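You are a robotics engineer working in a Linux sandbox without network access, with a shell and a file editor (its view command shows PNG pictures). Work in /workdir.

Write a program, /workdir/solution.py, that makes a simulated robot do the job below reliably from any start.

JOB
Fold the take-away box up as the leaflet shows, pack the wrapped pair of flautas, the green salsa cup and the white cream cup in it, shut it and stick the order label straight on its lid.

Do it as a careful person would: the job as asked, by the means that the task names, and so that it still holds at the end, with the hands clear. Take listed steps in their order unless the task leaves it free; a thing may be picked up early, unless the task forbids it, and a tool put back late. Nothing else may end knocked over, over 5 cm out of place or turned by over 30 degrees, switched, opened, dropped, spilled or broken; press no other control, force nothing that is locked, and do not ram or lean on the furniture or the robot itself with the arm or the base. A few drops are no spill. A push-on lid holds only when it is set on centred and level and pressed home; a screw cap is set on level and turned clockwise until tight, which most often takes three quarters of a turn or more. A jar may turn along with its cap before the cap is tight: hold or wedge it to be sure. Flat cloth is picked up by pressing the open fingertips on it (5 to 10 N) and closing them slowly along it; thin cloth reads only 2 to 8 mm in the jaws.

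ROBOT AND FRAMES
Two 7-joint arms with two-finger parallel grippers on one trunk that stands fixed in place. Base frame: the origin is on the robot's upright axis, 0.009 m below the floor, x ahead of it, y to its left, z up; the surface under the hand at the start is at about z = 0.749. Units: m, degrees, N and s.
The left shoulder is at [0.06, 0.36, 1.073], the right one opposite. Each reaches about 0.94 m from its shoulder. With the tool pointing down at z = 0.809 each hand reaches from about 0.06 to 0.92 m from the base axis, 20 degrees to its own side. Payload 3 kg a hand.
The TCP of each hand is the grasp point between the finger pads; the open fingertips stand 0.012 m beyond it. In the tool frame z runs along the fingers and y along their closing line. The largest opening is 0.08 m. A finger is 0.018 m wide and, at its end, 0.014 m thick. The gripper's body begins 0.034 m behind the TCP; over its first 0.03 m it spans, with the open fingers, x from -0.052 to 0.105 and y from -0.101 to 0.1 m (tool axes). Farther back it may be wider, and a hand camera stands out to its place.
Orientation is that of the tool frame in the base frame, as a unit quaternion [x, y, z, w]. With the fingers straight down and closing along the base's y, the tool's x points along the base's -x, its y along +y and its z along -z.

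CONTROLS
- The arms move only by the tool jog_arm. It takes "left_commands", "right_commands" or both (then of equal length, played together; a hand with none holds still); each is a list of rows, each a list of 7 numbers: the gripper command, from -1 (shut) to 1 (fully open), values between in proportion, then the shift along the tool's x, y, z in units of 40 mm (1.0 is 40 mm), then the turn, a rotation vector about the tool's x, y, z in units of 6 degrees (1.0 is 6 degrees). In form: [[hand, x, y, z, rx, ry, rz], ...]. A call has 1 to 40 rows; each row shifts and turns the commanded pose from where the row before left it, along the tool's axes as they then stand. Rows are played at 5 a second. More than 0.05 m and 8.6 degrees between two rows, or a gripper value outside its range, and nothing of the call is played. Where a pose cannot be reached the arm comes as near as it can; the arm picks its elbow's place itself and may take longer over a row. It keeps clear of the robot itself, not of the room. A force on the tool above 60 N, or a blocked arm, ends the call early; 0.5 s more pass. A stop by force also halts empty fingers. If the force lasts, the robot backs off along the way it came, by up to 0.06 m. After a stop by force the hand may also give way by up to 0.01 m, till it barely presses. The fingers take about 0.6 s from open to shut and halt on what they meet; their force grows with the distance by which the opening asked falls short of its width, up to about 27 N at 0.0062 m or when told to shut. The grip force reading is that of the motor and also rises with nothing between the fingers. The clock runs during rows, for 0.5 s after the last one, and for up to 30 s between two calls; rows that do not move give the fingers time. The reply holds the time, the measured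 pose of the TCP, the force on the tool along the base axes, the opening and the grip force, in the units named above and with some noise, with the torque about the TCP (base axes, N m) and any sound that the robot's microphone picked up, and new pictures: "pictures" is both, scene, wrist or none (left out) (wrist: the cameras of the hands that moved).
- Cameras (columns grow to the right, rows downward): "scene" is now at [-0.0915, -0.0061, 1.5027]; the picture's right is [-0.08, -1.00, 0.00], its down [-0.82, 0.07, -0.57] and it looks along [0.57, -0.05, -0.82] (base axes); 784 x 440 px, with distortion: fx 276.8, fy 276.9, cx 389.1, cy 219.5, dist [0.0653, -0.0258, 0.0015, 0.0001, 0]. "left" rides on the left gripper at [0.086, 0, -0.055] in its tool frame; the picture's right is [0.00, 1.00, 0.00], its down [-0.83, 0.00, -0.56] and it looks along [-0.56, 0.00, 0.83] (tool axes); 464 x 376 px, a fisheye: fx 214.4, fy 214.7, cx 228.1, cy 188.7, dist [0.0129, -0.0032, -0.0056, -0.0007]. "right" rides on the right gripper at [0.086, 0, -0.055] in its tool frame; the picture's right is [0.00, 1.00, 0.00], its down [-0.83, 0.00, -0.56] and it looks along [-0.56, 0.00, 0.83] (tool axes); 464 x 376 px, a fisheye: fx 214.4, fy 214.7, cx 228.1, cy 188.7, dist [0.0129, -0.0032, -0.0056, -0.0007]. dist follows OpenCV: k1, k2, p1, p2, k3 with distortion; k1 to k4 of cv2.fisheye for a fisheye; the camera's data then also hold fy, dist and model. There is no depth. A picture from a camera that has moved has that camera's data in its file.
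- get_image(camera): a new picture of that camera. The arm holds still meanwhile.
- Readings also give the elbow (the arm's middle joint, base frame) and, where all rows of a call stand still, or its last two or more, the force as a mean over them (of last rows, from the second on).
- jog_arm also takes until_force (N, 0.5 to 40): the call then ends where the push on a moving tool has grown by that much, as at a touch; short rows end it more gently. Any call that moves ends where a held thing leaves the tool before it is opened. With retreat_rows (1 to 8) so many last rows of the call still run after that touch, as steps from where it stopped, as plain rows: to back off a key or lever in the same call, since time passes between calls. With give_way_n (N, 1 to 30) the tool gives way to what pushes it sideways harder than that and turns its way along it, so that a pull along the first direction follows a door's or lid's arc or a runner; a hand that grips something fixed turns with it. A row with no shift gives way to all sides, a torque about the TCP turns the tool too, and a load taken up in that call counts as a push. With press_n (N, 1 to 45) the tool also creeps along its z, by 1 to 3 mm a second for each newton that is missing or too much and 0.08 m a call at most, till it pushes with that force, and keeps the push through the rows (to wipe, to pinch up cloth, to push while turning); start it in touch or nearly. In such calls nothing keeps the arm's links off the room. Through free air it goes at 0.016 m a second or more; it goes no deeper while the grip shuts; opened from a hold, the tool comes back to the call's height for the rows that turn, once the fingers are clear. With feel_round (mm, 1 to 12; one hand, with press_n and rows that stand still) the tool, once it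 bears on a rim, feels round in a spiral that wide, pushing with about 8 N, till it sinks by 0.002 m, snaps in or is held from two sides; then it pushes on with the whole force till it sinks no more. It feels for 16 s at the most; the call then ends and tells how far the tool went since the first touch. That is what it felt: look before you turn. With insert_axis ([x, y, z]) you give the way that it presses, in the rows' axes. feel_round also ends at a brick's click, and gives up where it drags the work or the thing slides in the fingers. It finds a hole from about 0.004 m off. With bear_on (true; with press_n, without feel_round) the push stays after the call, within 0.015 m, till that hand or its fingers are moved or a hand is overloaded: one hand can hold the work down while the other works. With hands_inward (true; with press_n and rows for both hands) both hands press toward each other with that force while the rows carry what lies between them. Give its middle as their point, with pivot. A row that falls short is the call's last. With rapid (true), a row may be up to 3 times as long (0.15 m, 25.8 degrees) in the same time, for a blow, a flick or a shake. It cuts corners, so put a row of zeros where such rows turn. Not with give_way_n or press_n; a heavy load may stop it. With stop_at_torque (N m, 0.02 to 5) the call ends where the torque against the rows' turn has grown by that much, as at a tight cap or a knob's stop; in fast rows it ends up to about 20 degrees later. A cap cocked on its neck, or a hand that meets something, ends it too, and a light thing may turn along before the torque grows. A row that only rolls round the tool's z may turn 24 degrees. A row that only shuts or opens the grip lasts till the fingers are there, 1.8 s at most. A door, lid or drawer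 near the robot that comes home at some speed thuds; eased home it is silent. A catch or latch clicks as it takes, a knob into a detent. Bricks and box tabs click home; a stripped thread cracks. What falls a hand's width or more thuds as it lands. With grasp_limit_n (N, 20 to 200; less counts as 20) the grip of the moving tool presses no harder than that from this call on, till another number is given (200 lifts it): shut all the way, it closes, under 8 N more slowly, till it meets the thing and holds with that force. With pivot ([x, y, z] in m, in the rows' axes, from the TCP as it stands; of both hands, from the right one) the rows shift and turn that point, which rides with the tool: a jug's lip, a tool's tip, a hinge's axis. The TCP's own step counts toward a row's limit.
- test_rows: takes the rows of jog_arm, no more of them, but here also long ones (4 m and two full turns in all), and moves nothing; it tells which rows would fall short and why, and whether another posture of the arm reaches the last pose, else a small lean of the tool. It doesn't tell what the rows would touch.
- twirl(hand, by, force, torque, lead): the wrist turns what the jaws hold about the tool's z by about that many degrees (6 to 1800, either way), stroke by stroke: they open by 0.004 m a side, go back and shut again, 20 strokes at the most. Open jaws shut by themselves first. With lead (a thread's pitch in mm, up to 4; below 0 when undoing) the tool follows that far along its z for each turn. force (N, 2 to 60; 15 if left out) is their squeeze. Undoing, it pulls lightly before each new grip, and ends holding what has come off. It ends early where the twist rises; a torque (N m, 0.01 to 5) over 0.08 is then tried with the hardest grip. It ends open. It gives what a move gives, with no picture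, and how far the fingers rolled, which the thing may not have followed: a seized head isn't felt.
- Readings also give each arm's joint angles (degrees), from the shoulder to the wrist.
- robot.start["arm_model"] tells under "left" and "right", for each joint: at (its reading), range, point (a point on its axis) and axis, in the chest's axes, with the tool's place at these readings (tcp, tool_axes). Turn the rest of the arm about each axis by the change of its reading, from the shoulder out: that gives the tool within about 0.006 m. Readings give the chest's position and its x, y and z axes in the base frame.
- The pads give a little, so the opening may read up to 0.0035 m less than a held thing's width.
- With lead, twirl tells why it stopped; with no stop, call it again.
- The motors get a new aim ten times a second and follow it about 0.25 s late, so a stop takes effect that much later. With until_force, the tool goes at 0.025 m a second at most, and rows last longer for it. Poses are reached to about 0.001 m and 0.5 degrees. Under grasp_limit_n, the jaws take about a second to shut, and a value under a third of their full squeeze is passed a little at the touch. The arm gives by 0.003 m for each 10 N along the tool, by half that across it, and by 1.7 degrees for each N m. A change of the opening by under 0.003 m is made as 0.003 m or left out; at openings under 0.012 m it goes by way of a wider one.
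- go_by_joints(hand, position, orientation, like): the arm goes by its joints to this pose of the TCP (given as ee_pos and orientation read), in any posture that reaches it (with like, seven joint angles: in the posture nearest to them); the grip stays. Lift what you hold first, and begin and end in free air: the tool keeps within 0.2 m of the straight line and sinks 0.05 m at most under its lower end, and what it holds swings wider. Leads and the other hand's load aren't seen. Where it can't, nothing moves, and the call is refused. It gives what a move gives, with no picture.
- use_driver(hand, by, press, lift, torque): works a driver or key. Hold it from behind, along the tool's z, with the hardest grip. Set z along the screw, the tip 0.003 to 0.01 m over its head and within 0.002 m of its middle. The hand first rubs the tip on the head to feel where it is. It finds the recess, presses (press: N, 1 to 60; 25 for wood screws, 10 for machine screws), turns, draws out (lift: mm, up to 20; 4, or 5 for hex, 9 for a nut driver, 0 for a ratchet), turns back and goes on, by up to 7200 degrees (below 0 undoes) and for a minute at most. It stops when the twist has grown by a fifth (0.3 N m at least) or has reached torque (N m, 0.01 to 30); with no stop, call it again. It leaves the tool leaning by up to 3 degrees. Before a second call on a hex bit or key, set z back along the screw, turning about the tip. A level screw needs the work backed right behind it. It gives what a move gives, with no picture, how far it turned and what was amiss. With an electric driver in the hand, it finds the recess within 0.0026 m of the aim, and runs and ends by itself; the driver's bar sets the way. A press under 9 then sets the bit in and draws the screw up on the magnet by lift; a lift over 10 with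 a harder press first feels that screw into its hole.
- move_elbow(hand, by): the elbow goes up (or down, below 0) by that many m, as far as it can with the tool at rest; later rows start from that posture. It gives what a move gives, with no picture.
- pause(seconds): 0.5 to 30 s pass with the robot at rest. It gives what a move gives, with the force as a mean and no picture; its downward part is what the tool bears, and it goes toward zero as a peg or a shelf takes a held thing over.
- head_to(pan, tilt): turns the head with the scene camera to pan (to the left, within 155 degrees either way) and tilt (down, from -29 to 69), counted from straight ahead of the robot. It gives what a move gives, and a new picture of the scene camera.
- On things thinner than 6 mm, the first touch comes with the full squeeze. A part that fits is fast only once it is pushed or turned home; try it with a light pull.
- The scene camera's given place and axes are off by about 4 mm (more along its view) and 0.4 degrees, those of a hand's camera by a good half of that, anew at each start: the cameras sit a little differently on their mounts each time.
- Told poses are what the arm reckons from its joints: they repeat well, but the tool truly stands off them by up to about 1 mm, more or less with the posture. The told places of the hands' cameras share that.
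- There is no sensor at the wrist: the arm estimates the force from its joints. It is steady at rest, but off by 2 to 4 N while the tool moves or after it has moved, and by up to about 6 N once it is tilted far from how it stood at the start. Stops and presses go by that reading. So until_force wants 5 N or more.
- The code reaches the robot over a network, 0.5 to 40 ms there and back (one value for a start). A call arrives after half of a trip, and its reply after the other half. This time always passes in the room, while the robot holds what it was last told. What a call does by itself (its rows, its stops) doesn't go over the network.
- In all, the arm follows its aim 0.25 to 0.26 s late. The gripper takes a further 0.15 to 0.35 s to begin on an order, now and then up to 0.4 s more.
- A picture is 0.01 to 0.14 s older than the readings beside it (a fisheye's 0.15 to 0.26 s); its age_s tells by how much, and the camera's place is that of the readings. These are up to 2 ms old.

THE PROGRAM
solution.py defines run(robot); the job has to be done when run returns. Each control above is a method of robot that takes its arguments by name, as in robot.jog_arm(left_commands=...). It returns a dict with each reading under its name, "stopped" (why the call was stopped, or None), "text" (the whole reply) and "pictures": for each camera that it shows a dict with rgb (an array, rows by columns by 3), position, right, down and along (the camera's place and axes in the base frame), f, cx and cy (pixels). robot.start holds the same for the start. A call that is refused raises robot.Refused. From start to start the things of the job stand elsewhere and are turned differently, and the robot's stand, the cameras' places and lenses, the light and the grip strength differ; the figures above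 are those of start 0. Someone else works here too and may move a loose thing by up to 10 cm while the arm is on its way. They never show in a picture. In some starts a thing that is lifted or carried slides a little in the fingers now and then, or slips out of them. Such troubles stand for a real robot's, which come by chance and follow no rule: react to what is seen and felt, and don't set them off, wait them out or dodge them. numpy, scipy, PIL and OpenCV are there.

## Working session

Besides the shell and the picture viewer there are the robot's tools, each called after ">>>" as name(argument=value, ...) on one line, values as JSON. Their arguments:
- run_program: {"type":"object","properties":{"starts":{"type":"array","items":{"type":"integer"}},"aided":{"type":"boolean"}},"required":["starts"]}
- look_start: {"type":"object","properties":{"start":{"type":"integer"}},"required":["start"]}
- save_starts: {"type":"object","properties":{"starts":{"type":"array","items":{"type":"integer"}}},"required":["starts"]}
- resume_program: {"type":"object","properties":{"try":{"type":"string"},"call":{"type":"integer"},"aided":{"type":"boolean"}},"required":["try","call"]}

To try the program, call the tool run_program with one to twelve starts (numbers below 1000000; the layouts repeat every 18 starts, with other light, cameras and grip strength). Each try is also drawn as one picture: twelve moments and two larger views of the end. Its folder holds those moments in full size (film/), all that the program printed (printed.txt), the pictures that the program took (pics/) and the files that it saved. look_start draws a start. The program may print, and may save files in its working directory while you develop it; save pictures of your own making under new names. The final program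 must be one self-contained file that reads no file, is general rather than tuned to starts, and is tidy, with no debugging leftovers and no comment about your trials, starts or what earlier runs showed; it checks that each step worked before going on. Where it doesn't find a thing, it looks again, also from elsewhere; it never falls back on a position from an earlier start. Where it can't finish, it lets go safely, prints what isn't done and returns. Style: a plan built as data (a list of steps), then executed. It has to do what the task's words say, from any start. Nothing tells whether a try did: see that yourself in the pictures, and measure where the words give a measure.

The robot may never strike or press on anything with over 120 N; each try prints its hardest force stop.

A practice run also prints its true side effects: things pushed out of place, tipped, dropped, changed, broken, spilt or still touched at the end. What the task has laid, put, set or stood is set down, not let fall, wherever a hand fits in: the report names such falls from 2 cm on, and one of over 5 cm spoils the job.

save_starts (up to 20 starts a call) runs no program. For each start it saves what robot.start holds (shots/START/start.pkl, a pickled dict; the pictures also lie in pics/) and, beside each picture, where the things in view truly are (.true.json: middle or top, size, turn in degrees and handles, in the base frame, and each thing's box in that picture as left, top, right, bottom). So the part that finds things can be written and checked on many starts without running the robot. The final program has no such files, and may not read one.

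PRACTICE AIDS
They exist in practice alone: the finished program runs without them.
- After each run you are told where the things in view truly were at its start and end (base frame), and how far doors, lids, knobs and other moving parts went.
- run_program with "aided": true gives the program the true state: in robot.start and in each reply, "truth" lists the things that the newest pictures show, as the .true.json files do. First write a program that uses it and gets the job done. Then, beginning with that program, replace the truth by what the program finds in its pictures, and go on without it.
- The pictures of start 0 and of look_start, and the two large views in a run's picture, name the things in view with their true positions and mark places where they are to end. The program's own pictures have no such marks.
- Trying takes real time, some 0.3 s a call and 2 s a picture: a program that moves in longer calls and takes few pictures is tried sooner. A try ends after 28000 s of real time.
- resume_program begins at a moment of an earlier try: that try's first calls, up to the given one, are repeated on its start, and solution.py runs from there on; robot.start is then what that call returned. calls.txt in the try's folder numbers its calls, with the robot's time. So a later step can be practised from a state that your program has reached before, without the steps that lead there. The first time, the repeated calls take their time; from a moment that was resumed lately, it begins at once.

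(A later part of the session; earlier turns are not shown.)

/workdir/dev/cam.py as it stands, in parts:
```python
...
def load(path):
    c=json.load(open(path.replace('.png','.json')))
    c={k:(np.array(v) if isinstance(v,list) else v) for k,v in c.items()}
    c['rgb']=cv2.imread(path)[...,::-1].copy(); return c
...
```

```bash
cd /workdir && cat runs/061*/log.txt | tr '\n' '~' | sed 's/~      / /g' | tr '~' '\n' | sed -E 's/ (FW|[LR](BE|FE|IW|OW|WT|LW))[=*][0-9]+//g; s/ e[0-9.]* w0.0//' | tr -s ' '
```

```text
t463 R [ -43. -200. 150.] d[-0. 0.2 0.4] e0.2 w60.3 F[ 0.9 -2.2 0.5] box [0. 0. 1.] y0 t0 BW=91 L=83 TF=96 [0.806, 0.82] -86.0
t464 L [-30. 50. 90.] d[-0.3 -0.9 -0.3] F[-0.4 -0.4 -0.9] 
t466 L [-30. 50. 68.] d[-0.2 -1. -0.3] F[ 0.7 -0. -1.4] 
t467 L [-30. 50. 60.] d[ 0.1 -1.3 2.6] F[-1.3 2. 5.5] BW=91 L=91 TF=88 [0.801, 0.806] -86.0
t469 L [-30. 50. 68.] d[-0.4 -0.9 -0.9] F[-0. 0.7 -0.3] BW=91 L=89 TF=90 [0.805, 0.806] -86.0
t470 L [-30. 50. 90.] d[-0.7 -0.1 -0.1] F[ 1. 1.1 -1. ] BW=91 L=89 TF=90 [0.805, 0.806] -86.0
t471 L [-30. -39. 90.] d[-0. -0.7 -0.4] F[ 0.3 0.5 -1.2] 
t472 L [-30. -39. 68.] d[-0.1 -0.7 0.1] F[ 1. 0.5 -0.8] 
t474 L [-30. -39. 60.] d[ 0. -1. 3.3] F[-1.9 2.1 7. ] BW=91 L=91 TF=88 [0.801, 0.806] -86.0
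t476 L [-30. -39. 68.] d[-0.2 -0.9 0.2] F[-0.1 0.1 -0.1] BW=91 L=89 TF=91 [0.806, 0.808] -86.0
t477 L [-30. -39. 90.] d[-0. -0.6 -0. ] F[ 1.2 -0.8 -0.8] BW=91 L=89 TF=91 [0.806, 0.808] -86.0
t478 L [ 0. -39. 90.] d[ 0. -0.5 0.3] F[ 0. 0.1 -0.2] 
t479 L [ 0. -39. 68.] d[-0.2 -0.4 -0.2] F[ 0.8 -0.2 -1.2] 
t481 L [ 0. -39. 60.] d[ 0.6 -1. 4.3] F[0.3 2.6 8.7] BW=91 L=92 TF=88 [0.801, 0.806] -86.0
t482 L [ 0. -39. 68.] d[-0.4 -0.5 0.5] F[ 1.6 0.9 -0. ] BW=91 L=88 TF=91 [0.806, 0.808] -86.0
t483 L [ 0. -39. 90.] d[-0.4 -0.4 0.5] F[ 0.7 -0. 0. ] BW=91 L=88 TF=91 [0.806, 0.808] -86.0
t484 L [ 42. -39. 90.] d[-0.5 -0.5 0.3] F[ 0.1 0.9 -0.5] 
t485 L [ 42. -39. 68.] d[ 0. -0.6 0.4] F[ 1. 0.4 -0.6] 
t487 L [ 42. -39. 61.] d[ 0.2 -0.5 5. ] F[-2.1 2.9 9.8] BW=91 L=90 TF=89 [0.803, 0.806] -86.0
t489 L [ 42. -39. 68.] d[ 0.3 -0.6 0.1] F[ 0.5 0.8 -1.8] BW=91 L=90 TF=89 [0.804, 0.806] -86.0
t490 L [ 42. -39. 90.] d[-0.5 -0.7 0.4] F[ 0.5 -0.2 -1.4] BW=91 L=90 TF=89 [0.804, 0.806] -86.0
t491 L [42. 50. 90.] d[-0.5 -1.2 0.2] F[ 1.9 0.1 -0.5] 
t492 L [42. 50. 68.] d[ 0.3 -0.5 0. ] F[ 1.1 -0.6 0.4] 
t494 L [42. 50. 60.] d[-0.4 -0.8 4.9] F[-2.1 2. 13.2] BW=91 L=92 TF=88 [0.801, 0.806] -86.0
t496 L [42. 50. 68.] d[-0.1 -0.7 0.3] F[1.5 0.7 0.8] BW=91 L=85 TF=94 [0.806, 0.816] -86.0
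t496 L [42. 50. 90.] d[-0.9 -0.6 -0.3] F[ 3.6 -0.4 -0.2] BW=91 L=85 TF=94 [0.806, 0.816] -86.0
t498 L [42. -6. 90.] d[-0.1 -0.7 0. ] F[ 2.3 0.2 -0.5] 
t499 L [42. -6. 68.] d[-0.5 -0.4 0.6] F[ 1.1 -0.8 3.1] 
t501 L [42. -6. 60.] d[ 0.5 -0.6 5.6] F[-0.5 -0.5 13.3] BW=90 L=92 TF=88 [0.802, 0.806] -86.0
t502 L [42. -6. 68.] d[ 0.4 -0.4 0.2] F[ 2.5 -0.7 1.5] BW=90 L=87 TF=93 [0.806, 0.813] -86.0
t503 L [42. -6. 90.] d[-0.4 -1. 0. ] F[2. 0.3 1.6] BW=90 L=87 TF=93 [0.806, 0.813] -86.0
t504 L [-30. 50. 90.] d[-0.2 -0.3 0.1] F[ 1.1 0.1 -1.5] 
t506 L [-30. 50. 68.] d[-0.4 -0.6 0. ] F[1. 0.9 0.8] 
t508 L [-30. 50. 60.] d[-0.6 -1. 2.2] F[-0.8 3.9 6.9] BW=91 L=92 TF=88 [0.801, 0.806] -86.0
t509 L [-30. 50. 68.] d[-0.6 -1. -0.5] F[-0.6 1.1 -0.9] BW=91 L=89 TF=91 [0.806, 0.807] -86.0
t510 L [-30. 50. 90.] d[-0.8 -1. -0.7] F[ 1.4 -0.3 -0.5] BW=91 L=89 TF=91 [0.806, 0.807] -86.0
t511 L [ 40. -39. 90.] d[-0.5 -0.5 0.6] F[ 0.2 0.7 -0.3] 
t512 L [ 40. -39. 68.] d[-0.2 -1.2 0.2] F[ 0.1 -0.1 0. ] 
t513 L [ 40. -39. 63.] d[ 0.1 -1.3 3. ] F[-1.8 2.2 4.6] 
t515 L [ 0. -39. 61.5] d[ 2. -1.2 4.7] F[3.2 1. 8. ] BW=91 L=90 TF=90 [0.804, 0.806] -87.0
t517 L [-38. -39. 60.] d[ 2.6 -2.4 5.4] F[ 5.3 -0.4 8.3] BW=91 L=91 TF=89 [0.801, 0.806] -87.0
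t520 L [-38. -39. 100.] d[-0.4 -0.1 0.5] F[-0.1 0.5 -1.3] BW=91 L=91 TF=89 [0.801, 0.806] -87.0 BW=91 L=91 TF=89
```

```bash
cd /workdir
f(){ cat runs/$1*/log.txt | tr '\n' '~' | sed 's/~      / /g' | tr '~' '\n' | sed "s/ d\[[^]]*\] e[0-9.]*//g" | tr -s " " | sed 's/\. / /g; s/\.\]/]/g; s/\[ /[/g' | cut -c1-170; }; f 040; grep -E '^(87|86) ' runs/040*/calls.txt; echo 043; f 043;  grep -E '^(82|81) ' runs/043*/calls.txt; echo 045; f 045
```

```text
t4 L [137.5 141.5 8.8] w0.0 F[-0.3 -0.2 0.5] ; R [137.5 -141.5 8.8] w0.0 F[-0.1 -0.6 -0.1] 
t5 L [133.5 130.5 -1.2] w0.0 F[-0.6 3 3.5] ; R [133.5 -130.5 -1.2] w0.0 F[-0.5 -2.9 3.4] 
t10 L [136.5 138.5 108.8] w0.0 F[0.4 1.1 0.7] ; R [136.5 -138.5 108.8] w0.0 F[-0.7 -0.6 0.2] 
t13 R [95 -38 10.6] w80.1 F[0.1 0.3 0.9] ; L [-130.5 75 31.3] w79.6 F[-0.3 1.1 1.9] 
t14 R [95 -38 -4.4] w79.9 F[-7.4 -2.2 18.1] 
t16 L [-123 75 1.3] w79.9 F[-1.7 0.7 1.4] 
t18 L [-75.6 75 124.8] w79.9 F[-2.9 1.7 2.3] 
t19 L [-34.3 75 133.2] w79.9 F[-4.1 1.9 1.7] 
t21 L [-34.3 75 133.2] w2.9 F[-4.1 1.4 1.7] 
t23 R [155 -268 142.6] w80.1 F[-0.9 1.5 0.6] 
t25 L [-75.9 75 173.7] w2.9 F[-0.6 0.3 -0.8] 
t26 L [-38.6 75 167 ] w2.9 F[-0.9 -1.3 -0.1] box [-29 2.4 66 ] y0 t77 BW=73 FW=18
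t32 L [82.7 75 109.7] w2.9 F[3.1 -2.5 -0.8] box [3.2 2.7 46 ] y0 t138 BW=135 FW=7 L=3
t34 L [-80.7 75 161.7] w2.9 F[-0.5 0.4 -0.5] box [-51 3.3 63 ] y0 t71 BW=70 FW=4
t37 L [-61.5 75 45.3] w2.9 F[-0.5 -1.5 2.1] box [0.2 3 3 ] y0 t1 BW=61 FW=88
t38 L [-61.5 72 45 ] w2.9 F[-0.4 0.4 0.5] box [0 0 2] y0 t1 BW=61 FW=88
t40 L [-61.5 72 45 ] w8.8 F[-1.1 -0.3 -0.2] 
t41 L [-61.5 78 42.3] w8.4 F[1.8 0.4 3.1] box [13 4 2] y1 t1 BW=61 FW=75
t43 L [-61.5 78 42.3] w2.9 F[2.1 -0.5 5.6] box [1 3 1] y0 t0 BW=61 FW=89
t47 R [-88 -135 38] w0.0 F[-1.2 0.2 1.6] 
t49 R [-28 -80 38] w0.0 F[-0.5 -2.1 0.9] 
t51 R [108 -165 45] w79.6 F[-1 -0.5 0 ] 
t52 R [108 -136 36] w79.6 F[-1.3 0.4 0.7] box [0 4 1] y0 t0 BW^63 FW=90 RFE=63
t53 R [36 -108 38] w79.9 F[-0.6 -0.8 0 ] 
t55 R [28 -106 38] w49.7 F[-1.1 -1.6 1 ] 
t58 R [28 -73 33] w49.7 F[-0.2 -4.1 1.8] box [0 4 1] y0 t0 BW=75 FW=90 RBE=124 RFE=129
t60 R [28 -135 38] w49.7 F[0 -1.9 -0.7] 
t63 R [-40 -215 170] w45.8 F[-0.1 0.2 -0.7] box [0 4 1] y0 t0 BW=69 FW=90 RFE=72
t64 L [-61.5 90.1 73 ] w2.9 F[3 1.6 2.4] box [-1 8 39] y0 t14 FW=82 LIW=4 LOW=2 LWT=5 RFE=72
t65 R [-10 -237.9 83.1] w45.8 F[-1.5 -0.5 -0.1] 
t68 R [-5 -168.1 125.4] w46.0 F[-0.2 -3.9 2 ] box [0 9 36] y0 t13 FW=81 LIW=4 LOW=2 LWT=4 RBE=68 RFE=72 RIW=9 ROW=26 RWT=10
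t69 R [-5 -168.1 125.4] w7.7 F[-1.6 -1.6 0.1] box [0 9 37] y0 t13 FW=81 LIW=4 LOW=2 LWT=4 RBE=68 RFE=72 RIW=6 ROW=28 RWT=6
t71 R [-5 -165.2 71.5] w7.9 F[-1 -3.8 0.7] ; L [-61.5 78 42.3] w2.9 F[0 2.5 4 ] box [2 4 1] y1 t0 BW^70 FW=89 RBE=68 RFE=85 RIW=6 ROW=42 RWT=6
t74 R [-5 -97.8 99.3] w7.7 F[-0.2 -0.6 1.2] box [1 4 1] y0 t0 BW^66 FW=90 RBE=88 RFE=89 RIW=4 ROW=86 RWT=5
t75 R [-3 -100 100] w46.0 F[0.1 -1.7 0.7] 
t77 R [-3 -60 80] w45.5 F[-1.4 -9.4 8.5] box [1 7 1] y1 t0 BW^66 FW=90 RBE=98 RFE=93 RIW=40 ROW=91 RWT=42
t81 R [20 -160 42] w79.9 F[-0.1 -1 1.2] box [0 4 1] y0 t0 BW^67 FW=90 RBE=68 RFE=86 RIW=17 ROW=45 RWT=21
t83 R [20 -103 37] w79.9 F[-0.5 -3.2 0.4] box [1 4 1] y0 t0 BW=65 FW=90 RBE=84 RFE=89 RIW=17 ROW=78 RWT=20
t84 R [-15 -102 37] w80.1 F[1.5 -5.1 1.3] box [-1 4 1] y0 t0 BW^88 FW=90 RBE=88 RFE=89 RIW=17 ROW=80 RWT=20
t85 R [-16 -95 37] w80.1 F[-0.1 -4.6 1.5] box [-1 4 1] y0 t0 BW=88 FW=90 RBE=90 RFE=90 RIW=17 ROW=90 RWT=20
t86 R [-16 -95 37] w79.9 F[0.7 -3.9 -0.9] box [0 5 1] y0 t0 BW^84 FW=90 RBE=90 RFE=90 RIW=17 ROW=90 RWT=20
t87 R [-20 -95.5 53 ] w57.4 F[1.7 -6.2 -4.2] box [0 1 8] y-1 t3 BW^80 FW=90 LOW=2 RBE=90 RFE=90 RIW=17 ROW=90 RWT=20
t88 R [-20 -95.5 53 ] w57.6 F[1.3 -4.5 1 ] box [0 3 4] y0 t2 BW^81 FW=90 LOW=2 RBE=90 RFE=90 RIW=17 ROW=90 RWT=20
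t91 R [-3 -96 53] w54.8 F[0.8 -2 1.5] box [0 3 4] y0 t1 BW^78 FW=90 RBE=91 RFE=90 RIW=25 ROW=90 RWT=33
t92 R [-3 -96 53] w54.6 F[-1.6 -3.7 2.3] box [0 3 4] y0 t1 BW=80 FW=90 RBE=92 RFE=90 RIW=34 ROW=90 RWT=47
t94 R [-3 -96 51] w50.6 F[-1.7 -0.1 2 ] box [0 4 3] y0 t1 BW=80 FW=89 RBE=95 RFE=90 RIW=39 ROW=90 RWT=63
t95 R [-3 -96 44] w43.8 F[-1 -1.1 3.6] box [0 5 1] y0 t0 BW=80 FW=90 RBE=95 RFE=90 RIW=58 ROW=90 RWT=66
t96 R [-3 -97.5 33 ] w34.8 F[-0.2 0.3 2.6] box [0 4 1] y0 t0 BW=81 FW=90 RBE=91 RFE=90 RIW=80 ROW=89 RWT=64
t97 R [-3 -99.5 25.5] w22.0 F[0.3 1.5 3.3] box [0 4 1] y0 t0 BW=81 FW=90 RBE=89 RFE=90 RIW=102 ROW=89 RWT=62
t100 R [-2 -95 26.1] w8.8 F[0.5 3.6 3.4] box [0 2 3] y0 t2 BW=82 FW=90 RBE=90 RFE=90 RIW=117 ROW=90 RWT=63
t102 R [-3 -110 26] w29.9 F[0.3 1 -1.6] box [0 3 1] y0 t0 BW=82 FW=90 RBE=90 RFE=90 RIW=111 ROW=90 RWT=56
86 102.1 s get_image
87 102.1 s get_image
043
t83 R [20 -103 49] w79.9 F[-0.2 -2.9 1.7] box [0 0 1] y0 t0 BW=65 FW=90 RBE=87 RFE=89 RIW=17 ROW=84 RWT=20
t84 R [-18 -102 50] w79.9 F[1.3 -3.2 1.3] box [-1 0 1] y0 t0 BW=91 FW=90 RBE=89 RFE=89 RIW=17 ROW=87 RWT=20
t86 R [-19 -91 50] w80.1 F[2.9 -11.4 -0.9] box [-1 2 1] y0 t0 BW=91 FW=90 RBE=90 RFE=90 RIW=17 ROW=90 RWT=20
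t87 R [-18 -93 50] w79.6 F[-0.2 -9.7 0 ] box [2 3 1] y1 t0 BW^91 FW=90 RBE=90 RFE=90 RIW=17 ROW=90 RWT=20
t89 R [-18 -93 50] w46.2 F[-0.6 -10.5 0.7] box [2 4 1] y1 t0 BW^90 FW=89 RBE=90 RFE=90 RIW=17 ROW=90 RWT=20
t91 R [-18 -93 50] w46.2 F[1 -8.1 1.5] box [3 4 1] y1 t0 BW^90 FW=89 RBE=90 RFE=90 RIW=17 ROW=90 RWT=20
t94 R [-9 -93 50] w46.9 F[-0.7 -7.2 0.6] box [4 4 1] y2 t0 BW^92 FW=89 RBE=90 RFE=90 RIW=29 ROW=90 RWT=38
t96 R [-9 -93 50] w46.9 F[0 -8.7 0.2] box [3 4 1] y2 t0 BW^91 FW=89 RBE=90 RFE=90 RIW=35 ROW=90 RWT=51
t97 R [-9 -93 49] w46.9 F[-0.1 -6.6 4.9] box [3 4 1] y2 t0 BW=90 FW=89 RBE=90 RFE=90 RIW=35 ROW=90 RWT=67
t98 R [-9 -93 47] w47.1 F[0.2 -6.1 7.6] box [3 4 1] y2 t0 BW=90 FW=89 RBE=90 RFE=90 RIW=34 ROW=90 RWT=78
t100 R [-9 -93 36] w47.1 F[0.4 -8.7 11.1] box [3 4 1] y2 t0 BW=90 FW=89 RBE=90 RFE=90 RIW=33 ROW=90 RWT=90
t101 R [-9 -93 27] w45.3 F[-1.3 -10.9 13.3] box [3 4 1] y2 t0 BW=89 FW=89 RBE=90 RFE=90 RIW=33 ROW=90 RWT=98
t103 R [-9 -99 26] w21.1 F[-2.3 -0 9.2] box [3 2 1] y1 t0 BW=86 FW=89 RBE=90 RFE=90 RIW=62 ROW=90 RWT=98
t105 R [-9 -100 26] w18.3 F[-4.1 1.4 8.2] box [3 0 1] y1 t0 BW=84 FW=88 RBE=90 RFE=90 RIW=75 ROW=89 RWT=89
t106 R [-9 -95 26] w16.5 F[-4 1.2 8.9] box [3 0 1] y1 t0 BW=84 FW=88 RBE=90 RFE=90 RIW=84 ROW=90 RWT=83
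t108 R [-9 -110 26] w29.9 F[0.1 -2 1.4] right hand out of reach, approached as far as the arm can: row 1 (row 1: the arm can't take that pose from this posture; short by 
81 101.1 s jog_arm
82 101.1 s get_image
045
t102 R [-9 -94 29] w45.3 F[-1.6 -12.9 17 ] 
t105 R [-9 -94 27] w23.8 F[-2 -0.3 1.9] box [2 7 2] y1 t0 BW=86 FW=89 RBE=89 RFE=90 RIW=65 ROW=89 RWT=96
t107 R [-9 -94 27] w17.2 F[-0.9 2.5 -0.1] box [2 6 2] y0 t0 BW=84 FW=89 RBE=89 RFE=90 RIW=87 ROW=89 RWT=81
t108 R [-9 -94 27] w14.7 F[-2.8 4.8 1 ] box [1 5 2] y0 t0 BW=83 FW=89 RBE=89 RFE=90 RIW=96 ROW=89 RWT=75
t110 R [-9 -94 27] w9.2 F[-4.6 2.1 4.5] box [2 6 1] y0 t0 BW^82 FW=89 RBE=90 RFE=90 RIW=109 ROW=90 RWT=71
t112 R [-9 -89.5 27 ] w9.2 F[-4.8 2 6.2] box [2 6 1] y0 t0 BW^83 FW=89 RBE=90 RFE=90 RIW=109 ROW=90 RWT=71
t115 R [-9 -94.5 27 ] w10.3 F[-2.6 0 0.8] box [1 6 2] y0 t1 BW=83 FW=89 RBE=90 RFE=90 RIW=109 ROW=90 RWT=69
t116 R [-9 -94.5 21 ] w9.7 F[-2.9 1.6 4.1] box [1 6 2] y0 t0 BW=83 FW=89 RBE=90 RFE=90 RIW=105 ROW=90 RWT=75
t118 R [-9 -94.5 18 ] w9.7 F[-4.5 1.3 6.7] heard: click, click box [1 6 2] y0 t0 BW=84 FW=89 RBE=90 RFE=90 RIW=100 ROW=90 RWT=80
t119 R [-9 -94.5 15 ] w9.7 F[-4.1 1.9 13 ] box [1 6 2] y0 t0 BW=88 FW=90 RBE=90 RFE=90 RIW=100 ROW=90 RWT=80
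t120 R [-9 -95 15] w9.2 F[-4.6 10 12.8] box [1 4 2] y0 t0 BW=88 FW=90 RBE=90 RFE=90 RIW=100 ROW=90 RWT=80
t124 R [-9 -110 15] w30.4 F[-1.8 0.6 0.9] box [0 6 2] y0 t0 BW=88 FW=90 RBE=90 RFE=90 RIW=99 ROW=90 RWT=80
```

```bash
cd /workdir && f(){ cat runs/$1*/log.txt | tr '\n' '~' | sed 's/~      / /g' | tr '~' '\n' | sed "s/ d\[[^]]*\] e[0-9.]*//g" | tr -s " " | sed 's/\. / /g; s/\.\]/]/g; s/\[ /[/g' | sed -E 's/ R(BE|FE|IW|OW|WT)=[0-9]+//g' | cut -c1-170; }; f 049
```

```text
t124 R [-20 -91 29] w30.4 F[-0.9 0.6 0.6] 
t126 R [-20 -91 29] w9.2 F[-2.5 9.5 0.8] 
t128 L [-61.5 72 42.3] w50.4 F[1.2 1 0 ] 
t129 L [-61.5 95.9 108.1] w50.4 F[1.3 -0.3 -0.2] box [1 -2 1] y0 t0 BW=88 FW=90
t130 L [-61.5 145.9 128.1] w0.0 F[1.2 0.1 0.7] 
 134.5 [5.1, -7.4, 30.1, 160.4, 84.8, 31.7, 48.2]
t136 L [-88 135 90] w0.0 F[2.3 0.7 0.9] 
t137 L [-88 135 38] w0.0 F[3.1 0.1 2.8] 
t139 L [-28 80 38] w0.0 F[2.2 2.5 4.1] 
t140 L [108 165 45] w79.2 F[1.9 -1.3 0.5] 
t141 L [108 136 36] w79.2 F[2.8 0.2 3.1] 
t143 L [36 108 38] w79.2 F[5 2.2 2.5] 
t144 L [25 106 38] w50.4 F[4.7 2.2 2.4] 
t148 L [25 68 33] w50.4 F[4.4 3 4.1] box [1 -2 1] y0 t0 BW^87 FW=90 LBE=135 LFE=143
t150 L [25 135 38] w50.4 F[3.4 0.4 2.9] 
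t153 L [-40 215 170] w46.2 F[1.5 0 0.7] 
t154 R [-20 -98.8 30.2] w9.2 F[-0.6 0.9 0.3] box [1 -7 27] y0 t15 BW=88 FW=89
t155 L [-10 237.4 73.7] w46.2 F[2.5 0.2 1.8] 
t158 L [-5 165.5 112.4] w46.4 F[2.4 2 2.2] box [1 -7 28] y0 t15 LBE=75 LFE=79 LIW=8 LOW=17 LWT=9
t160 L [-5 165.5 112.4] w9.0 F[3.4 1.6 2 ] box [1 -7 29] y0 t16 FW=89 LBE=75 LFE=79 LIW=6 LOW=18 LWT=7
t161 L [-5 165.2 71.5] w9.0 F[3.6 1.1 1.6] ; R [-20 -91 29] w9.2 F[-1.1 -2.9 1.6] box [1 -2 2] y0 t1 BW^85 LBE=82 LFE=84 LIW=6 LOW=40 LWT=8
t163 L [-5 97.8 99.3] w9.0 F[0.7 1.4 -0.4] box [1 -2 2] y0 t0 BW^86 LBE=89 LFE=89 LIW=4 LOW=87 LWT=5
t164 L [-3 100 100] w46.0 F[1.5 1.2 1.3] 
t167 L [-3 60 82] w46.0 F[4 3.3 4.7] box [2 -2 1] y0 t0 BW^87 LBE=90 LFE=90 LIW=9 LOW=90 LWT=71
t171 L [-16 180 130] w46.0 F[3.2 0.8 2.2] box [1 -2 1] y0 t0 BW=87 FW=88 LWT=36
t173 L [-16 160 42] w46.0 F[3.1 1.4 2.9] box [1 -2 1] y0 t0 BW^87 LBE=84 LFE=85 LOW=47 LWT=36
t175 L [-16 101 50] w46.0 F[4 2 3.2] box [1 -2 2] y0 t0 BW^88 LBE=89 LOW=88 LWT=36
t177 L [-18 101 50] w46.0 F[2.5 3.2 4.9] box [1 -2 2] y0 t0 BW^88 LBE=89 LFE=89 LOW=88 LWT=36
t180 L [-9 100 36] w46.2 F[4.2 0.7 4.6] box [0 -1 1] y0 t0 BW^88 LBE=89 LFE=89 LIW=9 LOW=89 LWT=86
t182 R [-20 -91 29] w36.3 F[-0.6 -0 0 ] box [0 -2 1] y0 t0 BW^88 LBE=89 LFE=89 LIW=9 LOW=89 LWT=86
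t184 R [-30 -220 150] w36.3 F[-0.5 -0.7 0.7] box [0 -2 1] y0 t0 BW=87 FW=88 LBE=89 LFE=89 LIW=8 LOW=88 LWT=88
t186 L [-9 100 38] w46.2 F[1.7 0.9 3.6] box [-1 -8 1] y0 t0 BW=87 FW=88 LBE=90 LFE=90 LIW=11 LOW=90 LWT=99
t187 L [-9 100 36] w42.0 F[-0.5 0.2 3 ] box [0 -9 1] y0 t0 BW=87 FW=88 LBE=90 LFE=90 LIW=35 LOW=90 LWT=100
t189 L [-9 100 27] w26.2 F[1.1 -1.9 3.2] box [0 -2 1] y0 t0 BW=87 FW=88 LBE=90 LFE=90 LIW=59 LOW=90 LWT=99
t191 L [-9 100 27] w14.5 F[2.1 -1 1.7] box [0 -1 2] y0 t0 BW=88 FW=88 LBE=90 LFE=90 LIW=93 LOW=89 LWT=77
t192 L [-9 100 27] w14.5 F[0.9 -1.3 0.4] box [0 1 4] y0 t2 BW=88 FW=88 LBE=90 LFE=90 LIW=96 LOW=89 LWT=76
t194 L [-9 100 27] w11.0 F[0.6 0 4.8] box [1 1 1] y0 t0 BW=88 FW=88 LBE=90 LFE=90 LIW=107 LOW=90 LWT=69
t195 L [-9 100 27] w10.8 F[0.4 -0.2 5.1] box [1 1 1] y0 t0 BW=88 FW=88 LBE=90 LFE=90 LIW=108 LOW=90 LWT=69
t198 L [-9 99.5 21 ] w9.5 F[-0.9 -0.4 2.9] box [1 -1 1] y0 t0 BW=88 FW=88 LBE=90 LFE=90 LIW=108 LOW=90 LWT=72
t200 L [-9 99.5 18 ] w9.5 F[-1.8 1.3 8 ] box [1 -1 1] y0 t0 BW=88 FW=88 LBE=90 LFE=90 LIW=102 LOW=90 LWT=78
t201 L [-9 99.5 15 ] w9.5 F[-4.2 2.8 15.3] heard: click, click box [1 -1 1] y0 t0 BW=89 FW=89 LBE=90 LFE=90 LIW=100 LOW=90 LWT=81
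t203 L [-9 110 15] w29.5 F[-1.4 -0.1 11.4] 
t205 L [-9 110 100] w29.5 F[-0.4 1 -1.4] box [1 -1 1] y0 t0 BW=89 FW=89 LBE=90 LFE=90 LIW=97 LOW=90 LWT=83
```

```bash
cd /workdir && f(){ cat runs/$1*/log.txt | tr '\n' '~' | sed 's/~      / /g' | tr '~' '\n' | sed "s/ d\[[^]]*\] e[0-9.]*//g" | tr -s " " | sed 's/\. / /g; s/\.\]/]/g; s/\[ /[/g' | sed -E "$2" | cut -c1-190; }; f 053 's/ (FW|BW|[LR](BE|FE|IW|OW|WT|LW))[=*^][0-9]+//g' | sed -n '8,36p'; echo 052; f 052 's/ (FW|BW|[LR](BE|FE|OW|IW))[=*^][0-9]+//g' | sed -n '3,7p;13,22p;30,44p'; python - <<'E'
import json,glob
for s in range(18):
  th={}
  for f in sorted(glob.glob(f'/workdir/shots/{s}/pics/*.true.json')):
    for t in json.load(open(f))['things']: th[t['name']]=t
  if s==0: print([k for k in th if 'take-away' not in k])
  print(s, *[(k.split()[-1],[round(1000*c) for c in t['centre'][:2]],t['yaw'],[round(1000*c) for c in t['size'][:2]] if 'board' in k else '') for k,t in th.items() if k.split()[-1] in('leaflet','board','feeder')])
E
```

```text
t286 L [24 353 15] w75.7 F[1.9 6.9 38.8] box [0 0 1] y0 t0
t291 L [24 353 15] w47.7 F[0.5 0.9 4.7] box [0 0 1] y0 t0
15.5
t292 L [24 353 105] w47.7 F[0.3 0.9 -1.9] box [0 0 1] y0 t0 flautas [23 352 109] yaw -79.0 tilt 0
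t296 L [-19.3 0 120 ] w47.7 F[1.1 1 -1.2] box [0 0 1] y0 t0 L=-59 flautas [-20 -1 123] yaw -90.0 tilt 8
t298 L [0.7 0 35 ] w47.7 F[-0.1 0.5 -1.1] 
t299 L [0.7 0 29 ] w47.7 F[0.6 0.5 -0.6] box [0 0 1] y0 t0 L=-59 flautas [1 0 32] yaw -90.0 tilt 8
t300 L [0.7 0 25 ] w47.7 F[-0 2.1 5.7] box [0 0 1] y0 t0 L=-59 flautas [1 -1 30] yaw -90.0 tilt 8
t302 L [0.7 0 22 ] w47.7 F[-0.4 2.2 10.2] box [0 0 1] y0 t0 L=-59 flautas [1 -1 30] yaw -90.0 tilt 7
t304 L [0.7 0 22 ] w57.9 F[0.7 0.1 0.6] box [0 0 1] y0 t0 L=-59 flautas [2 -1 16] yaw -90.0 tilt 0
t306 L [-3.3 0 95 ] w57.9 F[-1 0.8 0.1] box [0 0 1] y0 t0 L=-59 flautas [2 -1 16] yaw -90.0 tilt 0
t308 L [-43 0 90] w60.7 F[0.1 0 -0.6] 
t311 L [-43 0 26] w60.7 F[0 0.5 -0.2] 
t312 L [-43 0 8] w60.7 F[-1.3 0.8 -0.9] stopped in row 5 (left hand): TOUCH's line, as far along as the tool got
20.30011999831993
t313 L [-43 0 23.3] w60.7 F[0.4 2.1 -1.3] 
t314 L [-25 0 23.3] w60.7 F[-0.6 -0.5 1.4] box [0 -1 1] y0 t0 L=-59 flautas [6 -2 16] yaw -90.0 tilt 0
t315 L [-10 0 23.3] w60.7 F[-2.6 0.3 6.3] box [2 -1 1] y0 t0 L=-59 flautas [20 -2 15] yaw -90.0 tilt 0
t316 L [2 0 23.3] w60.9 F[-4.3 1.7 15.9] box [3 -1 1] y0 t0 L=-59 flautas [31 -2 15] yaw -90.0 tilt 0
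t318 L [-10 0 100] w79.9 F[0.1 0.2 -0.3] 
t320 L [-40 250 120] w79.9 F[1 0 0.2] box [3 -1 1] y0 t0 green [-51 385 20] yaw -78.0 tilt 0
t322 L [-51 385 100] w79.9 F[0.2 0.5 -0.3] box [3 -1 1] y0 t0 L=-59 green [-51 385 20] yaw -78.0 tilt 0
t323 L [-51 385 50] w79.9 F[0.4 0.3 -1.2] box [3 -1 1] y0 t0 L=-59 green [-51 385 20] yaw -78.0 tilt 0
t324 L [-51 385 45] w79.9 F[0.1 0.7 -0.3] box [3 -1 1] y0 t0 L=-59 green [-51 385 20] yaw -78.0 tilt 0
t325 L [-51 385 23] w79.9 F[0.1 1 -0.1] 
t329 L [-51 385 23] w54.1 F[0.5 1 -0.8] box [3 -1 1] y0 t0 L=-59
t334 L [-24 -31 105] w54.1 F[0.3 -0.8 0.5] box [3 -1 1] y0 t0 L=-59 green [-25 -31 100] yaw -1.0 tilt 0
t336 L [-24 -31 30] w54.1 F[-0.9 0.3 -0.7] 
t338 L [-24 -31 22.3] w54.1 F[0.8 -0.8 -0.1] box [3 -1 1] y0 t0 L=-59 green [-25 -31 18] yaw 0.0 tilt 0
052
t210 L [-40 95 30] w9.5 F[-0.4 0.1 -0.7] 
t214 R [88 -160 106] w0.0 F[0.1 -1.9 0.1] 
t215 R [86 -127 106] w0.0 F[0.3 -2.3 0 ] 
t216 R [55 -123 106] w0.0 F[2.1 -3.5 1.5] box [-2 1 2] y0 t1 LWT=83 RLW=16 RWT=80
t217 R [40 -109 106] w0.0 F[1.9 -4.4 -0.9] box [-1 1 3] y0 t1 L=5 LWT=83 RLW=52 RWT=80
t225 R [15 -150 115] w0.0 F[-0.6 -0.8 -0.6] box [0 1 1] y0 t0 LWT=83 RLW=82 RWT=80
t227 L [-40 95 30] w30.4 F[0.8 0.7 -0.1] 
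t229 L [-40 195 130] w0.0 F[0.1 0.1 -0.7] 
t233 R [-40 -95 90] w29.9 F[-0.2 0.1 -0.4] 
t234 R [-40 -95 30] w29.9 F[-2.1 -0.4 1.7] 
t236 R [-40 -95 30] w9.2 F[-1.8 -0.9 1.5] 
t240 L [88 160 106] w0.0 F[5.6 0.5 4.2] 
t241 L [86 127 106] w0.0 F[5.6 1.4 3.6] 
t242 L [55 123 106] w0.0 F[8.7 1.7 5.5] box [-2 -1 2] y1 t0 L=4 LLW=19 LWT=83 RLW=82 RWT=80
t243 L [40 109 106] w0.0 F[5.8 3.7 3.5] box [0 -1 3] y0 t1 L=4 LLW=52 LWT=83 RLW=83 RWT=80
t256 L [65.2 0 221.8] w50.6 F[0.6 0.7 0.3] 
t258 L [65.2 0 221.8] w2.9 F[0.3 0.6 0.3] box [0 0 1] y0 t0 L=-2 LLW=82 RLW=82 RWT=80
t259 L [93.4 0 217.7] w2.9 F[-1 -0.6 3.5] box [0 -1 1] y0 t0 L=-10 LLW=82 RLW=82 RWT=80 TF=12
t260 L [118.9 0 205.6] w2.9 F[-0.2 -1.9 7.7] box [0 0 1] y0 t0 L=-23 LLW=82 LWT=83 RLW=82 RWT=80 TF=30
t260 L [140.4 0 186.2] w2.9 F[1.8 0.1 7.5] box [0 0 1] y0 t0 L=-39 LLW=82 LWT=83 RLW=82 RWT=80 TF=52
t262 L [156.2 0 160.8] w2.9 F[1.4 1.1 5.1] box [0 0 1] y0 t0 L=-55 LLW=82 LWT=83 RLW=82 RWT=80 TF=73
t262 L [164.9 0 130.9] w2.9 F[0.8 1.4 6 ] box [-1 0 1] y0 t0 L=-72 LLW=82 RLW=82 RWT=80 TF=94
t264 L [167.8 0 99.5] w2.9 F[1.6 1.6 4.5] box [0 0 1] y0 t0 L=-87 LLW=82 RLW=82 RWT=80 TF=111
t265 L [164.5 0 74.4] w2.9 F[3.7 2 3.5] box [0 -1 1] y0 t0 L=-100 LLW=82 LWT=83 RLW=82 RWT=80 TF=124
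t268 L [164.5 0 74.4] w2.9 F[3.3 1.9 3.3] 
t270 L [158.1 0 161.2] w2.9 F[0.4 0.7 1.9] 
t271 L [158.1 0 161.2] w29.7 F[0.8 0.8 2.1] 
t272 L [147.9 10.4 209.1] w29.7 F[0.8 1 0 ] box [0 0 1] y0 t0 L=-59 LLW=82 RLW=82 RWT=80 TF=70
['wrapped pair of flautas', 'green salsa cup', 'white cream cup', 'order label', 'pink prep board', 'striped tortilla cloth']
0 ('board', [428, 272], -81.0, [182, 213])
1 ('board', [516, 171], -91.0, [179, 199]) ('feeder', [456, -568], -98.0, '')
2 ('feeder', [550, -579], -68.0, '')
3 ('board', [370, 330], 85.0, [173, 208])
4 ('board', [504, 377], -82.0, [169, 198]) ('leaflet', [891, -2], -90.0, '') ('feeder', [511, -372], -89.0, '')
5 ('feeder', [443, -524], -77.0, '') ('board', [423, 220], 8.0, [172, 197])
6 ('leaflet', [855, -60], -82.0, '') ('board', [402, 373], -25.0, [162, 191])
7 ('board', [521, 217], 2.0, [179, 204])
8 ('board', [521, 288], -91.0, [164, 212])
9 ('board', [501, 353], 107.0, [166, 205])
10
11 ('board', [438, 366], -100.0, [165, 209])
12 ('board', [565, 363], -74.0, [169, 197]) ('feeder', [597, -381], -72.0, '')
13 ('board', [480, 468], -22.0, [170, 192])
14 ('board', [447, 317], -78.0, [162, 203])
15 ('board', [643, 209], 85.0, [184, 198]) ('feeder', [520, -497], -102.0, '')
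16 ('board', [458, 258], -12.0, [173, 189])
17 ('board', [543, 204], -101.0, [182, 192]) ('feeder', [602, -544], -102.0, '')
```

View /workdir/tmp/layouts.png

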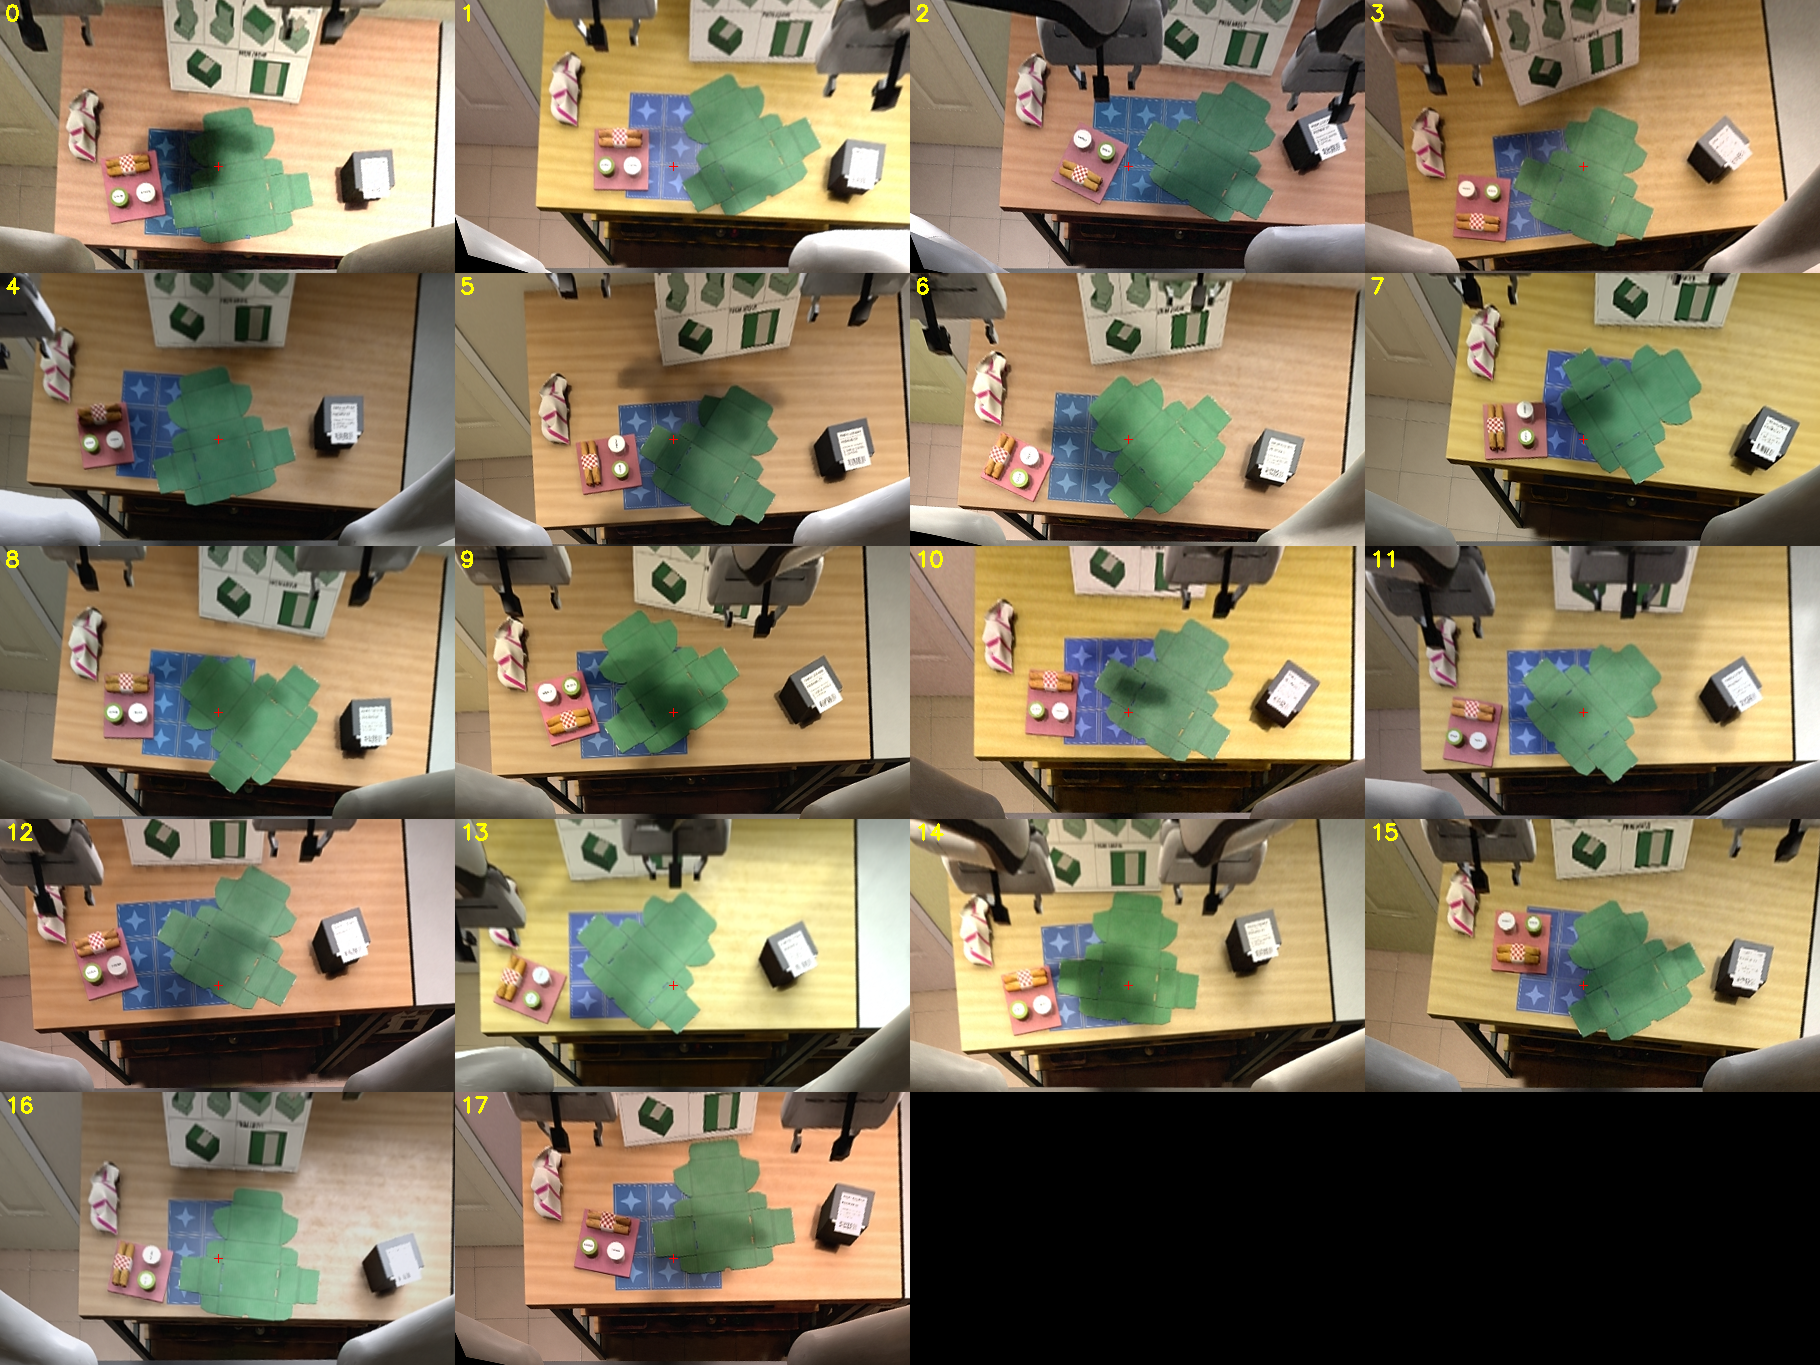

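>>> save_starts(starts=[18,19,20,21,22,23,24,25,26,27,28,29,30,31,32,33,34,35])

```text
shots/18: start.pkl, pics/000_scene.true.json, pics/000_right.true.json, pics/000_left.true.json
shots/19: start.pkl, pics/000_scene.true.json, pics/000_right.true.json, pics/000_left.true.json
shots/20: start.pkl, pics/000_scene.true.json, pics/000_right.true.json, pics/000_left.true.json
shots/21: start.pkl, pics/000_scene.true.json, pics/000_right.true.json, pics/000_left.true.json
shots/22: start.pkl, pics/000_scene.true.json, pics/000_right.true.json, pics/000_left.true.json
shots/23: start.pkl, pics/000_scene.true.json, pics/000_right.true.json, pics/000_left.true.json
shots/24: start.pkl, pics/000_scene.true.json, pics/000_right.true.json, pics/000_left.true.json
shots/25: start.pkl, pics/000_scene.true.json, pics/000_right.true.json, pics/000_left.true.json
shots/26: start.pkl, pics/000_scene.true.json, pics/000_right.true.json, pics/000_left.true.json
shots/27: start.pkl, pics/000_scene.true.json, pics/000_right.true.json, pics/000_left.true.json
shots/28: start.pkl, pics/000_scene.true.json, pics/000_right.true.json, pics/000_left.true.json
shots/29: start.pkl, pics/000_scene.true.json, pics/000_right.true.json, pics/000_left.true.json
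shots/30: start.pkl, pics/000_scene.true.json, pics/000_right.true.json, pics/000_left.true.json
shots/31: start.pkl, pics/000_scene.true.json, pics/000_right.true.json, pics/000_left.true.json
shots/32: start.pkl, pics/000_scene.true.json, pics/000_right.true.json, pics/000_left.true.json
shots/33: start.pkl, pics/000_scene.true.json, pics/000_right.true.json, pics/000_left.true.json
shots/34: start.pkl, pics/000_scene.true.json, pics/000_right.true.json, pics/000_left.true.json
shots/35: start.pkl, pics/000_scene.true.json, pics/000_right.true.json, pics/000_left.true.json
```

>>> save_starts(starts=[36,37,38,39,40,41,42,43,44,45,46,47,48,49,50,51,52,53])

```text
shots/36: start.pkl, pics/000_scene.true.json, pics/000_right.true.json, pics/000_left.true.json
shots/37: start.pkl, pics/000_scene.true.json, pics/000_right.true.json, pics/000_left.true.json
shots/38: start.pkl, pics/000_scene.true.json, pics/000_right.true.json, pics/000_left.true.json
shots/39: start.pkl, pics/000_scene.true.json, pics/000_right.true.json, pics/000_left.true.json
shots/40: start.pkl, pics/000_scene.true.json, pics/000_right.true.json, pics/000_left.true.json
shots/41: start.pkl, pics/000_scene.true.json, pics/000_right.true.json, pics/000_left.true.json
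shots/42: start.pkl, pics/000_scene.true.json, pics/000_right.true.json, pics/000_left.true.json
shots/43: start.pkl, pics/000_scene.true.json, pics/000_right.true.json, pics/000_left.true.json
shots/44: start.pkl, pics/000_scene.true.json, pics/000_right.true.json, pics/000_left.true.json
shots/45: start.pkl, pics/000_scene.true.json, pics/000_right.true.json, pics/000_left.true.json
shots/46: start.pkl, pics/000_scene.true.json, pics/000_right.true.json, pics/000_left.true.json
shots/47: start.pkl, pics/000_scene.true.json, pics/000_right.true.json, pics/000_left.true.json
shots/48: start.pkl, pics/000_scene.true.json, pics/000_right.true.json, pics/000_left.true.json
shots/49: start.pkl, pics/000_scene.true.json, pics/000_right.true.json, pics/000_left.true.json
shots/50: start.pkl, pics/000_scene.true.json, pics/000_right.true.json, pics/000_left.true.json
shots/51: start.pkl, pics/000_scene.true.json, pics/000_right.true.json, pics/000_left.true.json
shots/52: start.pkl, pics/000_scene.true.json, pics/000_right.true.json, pics/000_left.true.json
shots/53: start.pkl, pics/000_scene.true.json, pics/000_right.true.json, pics/000_left.true.json
```

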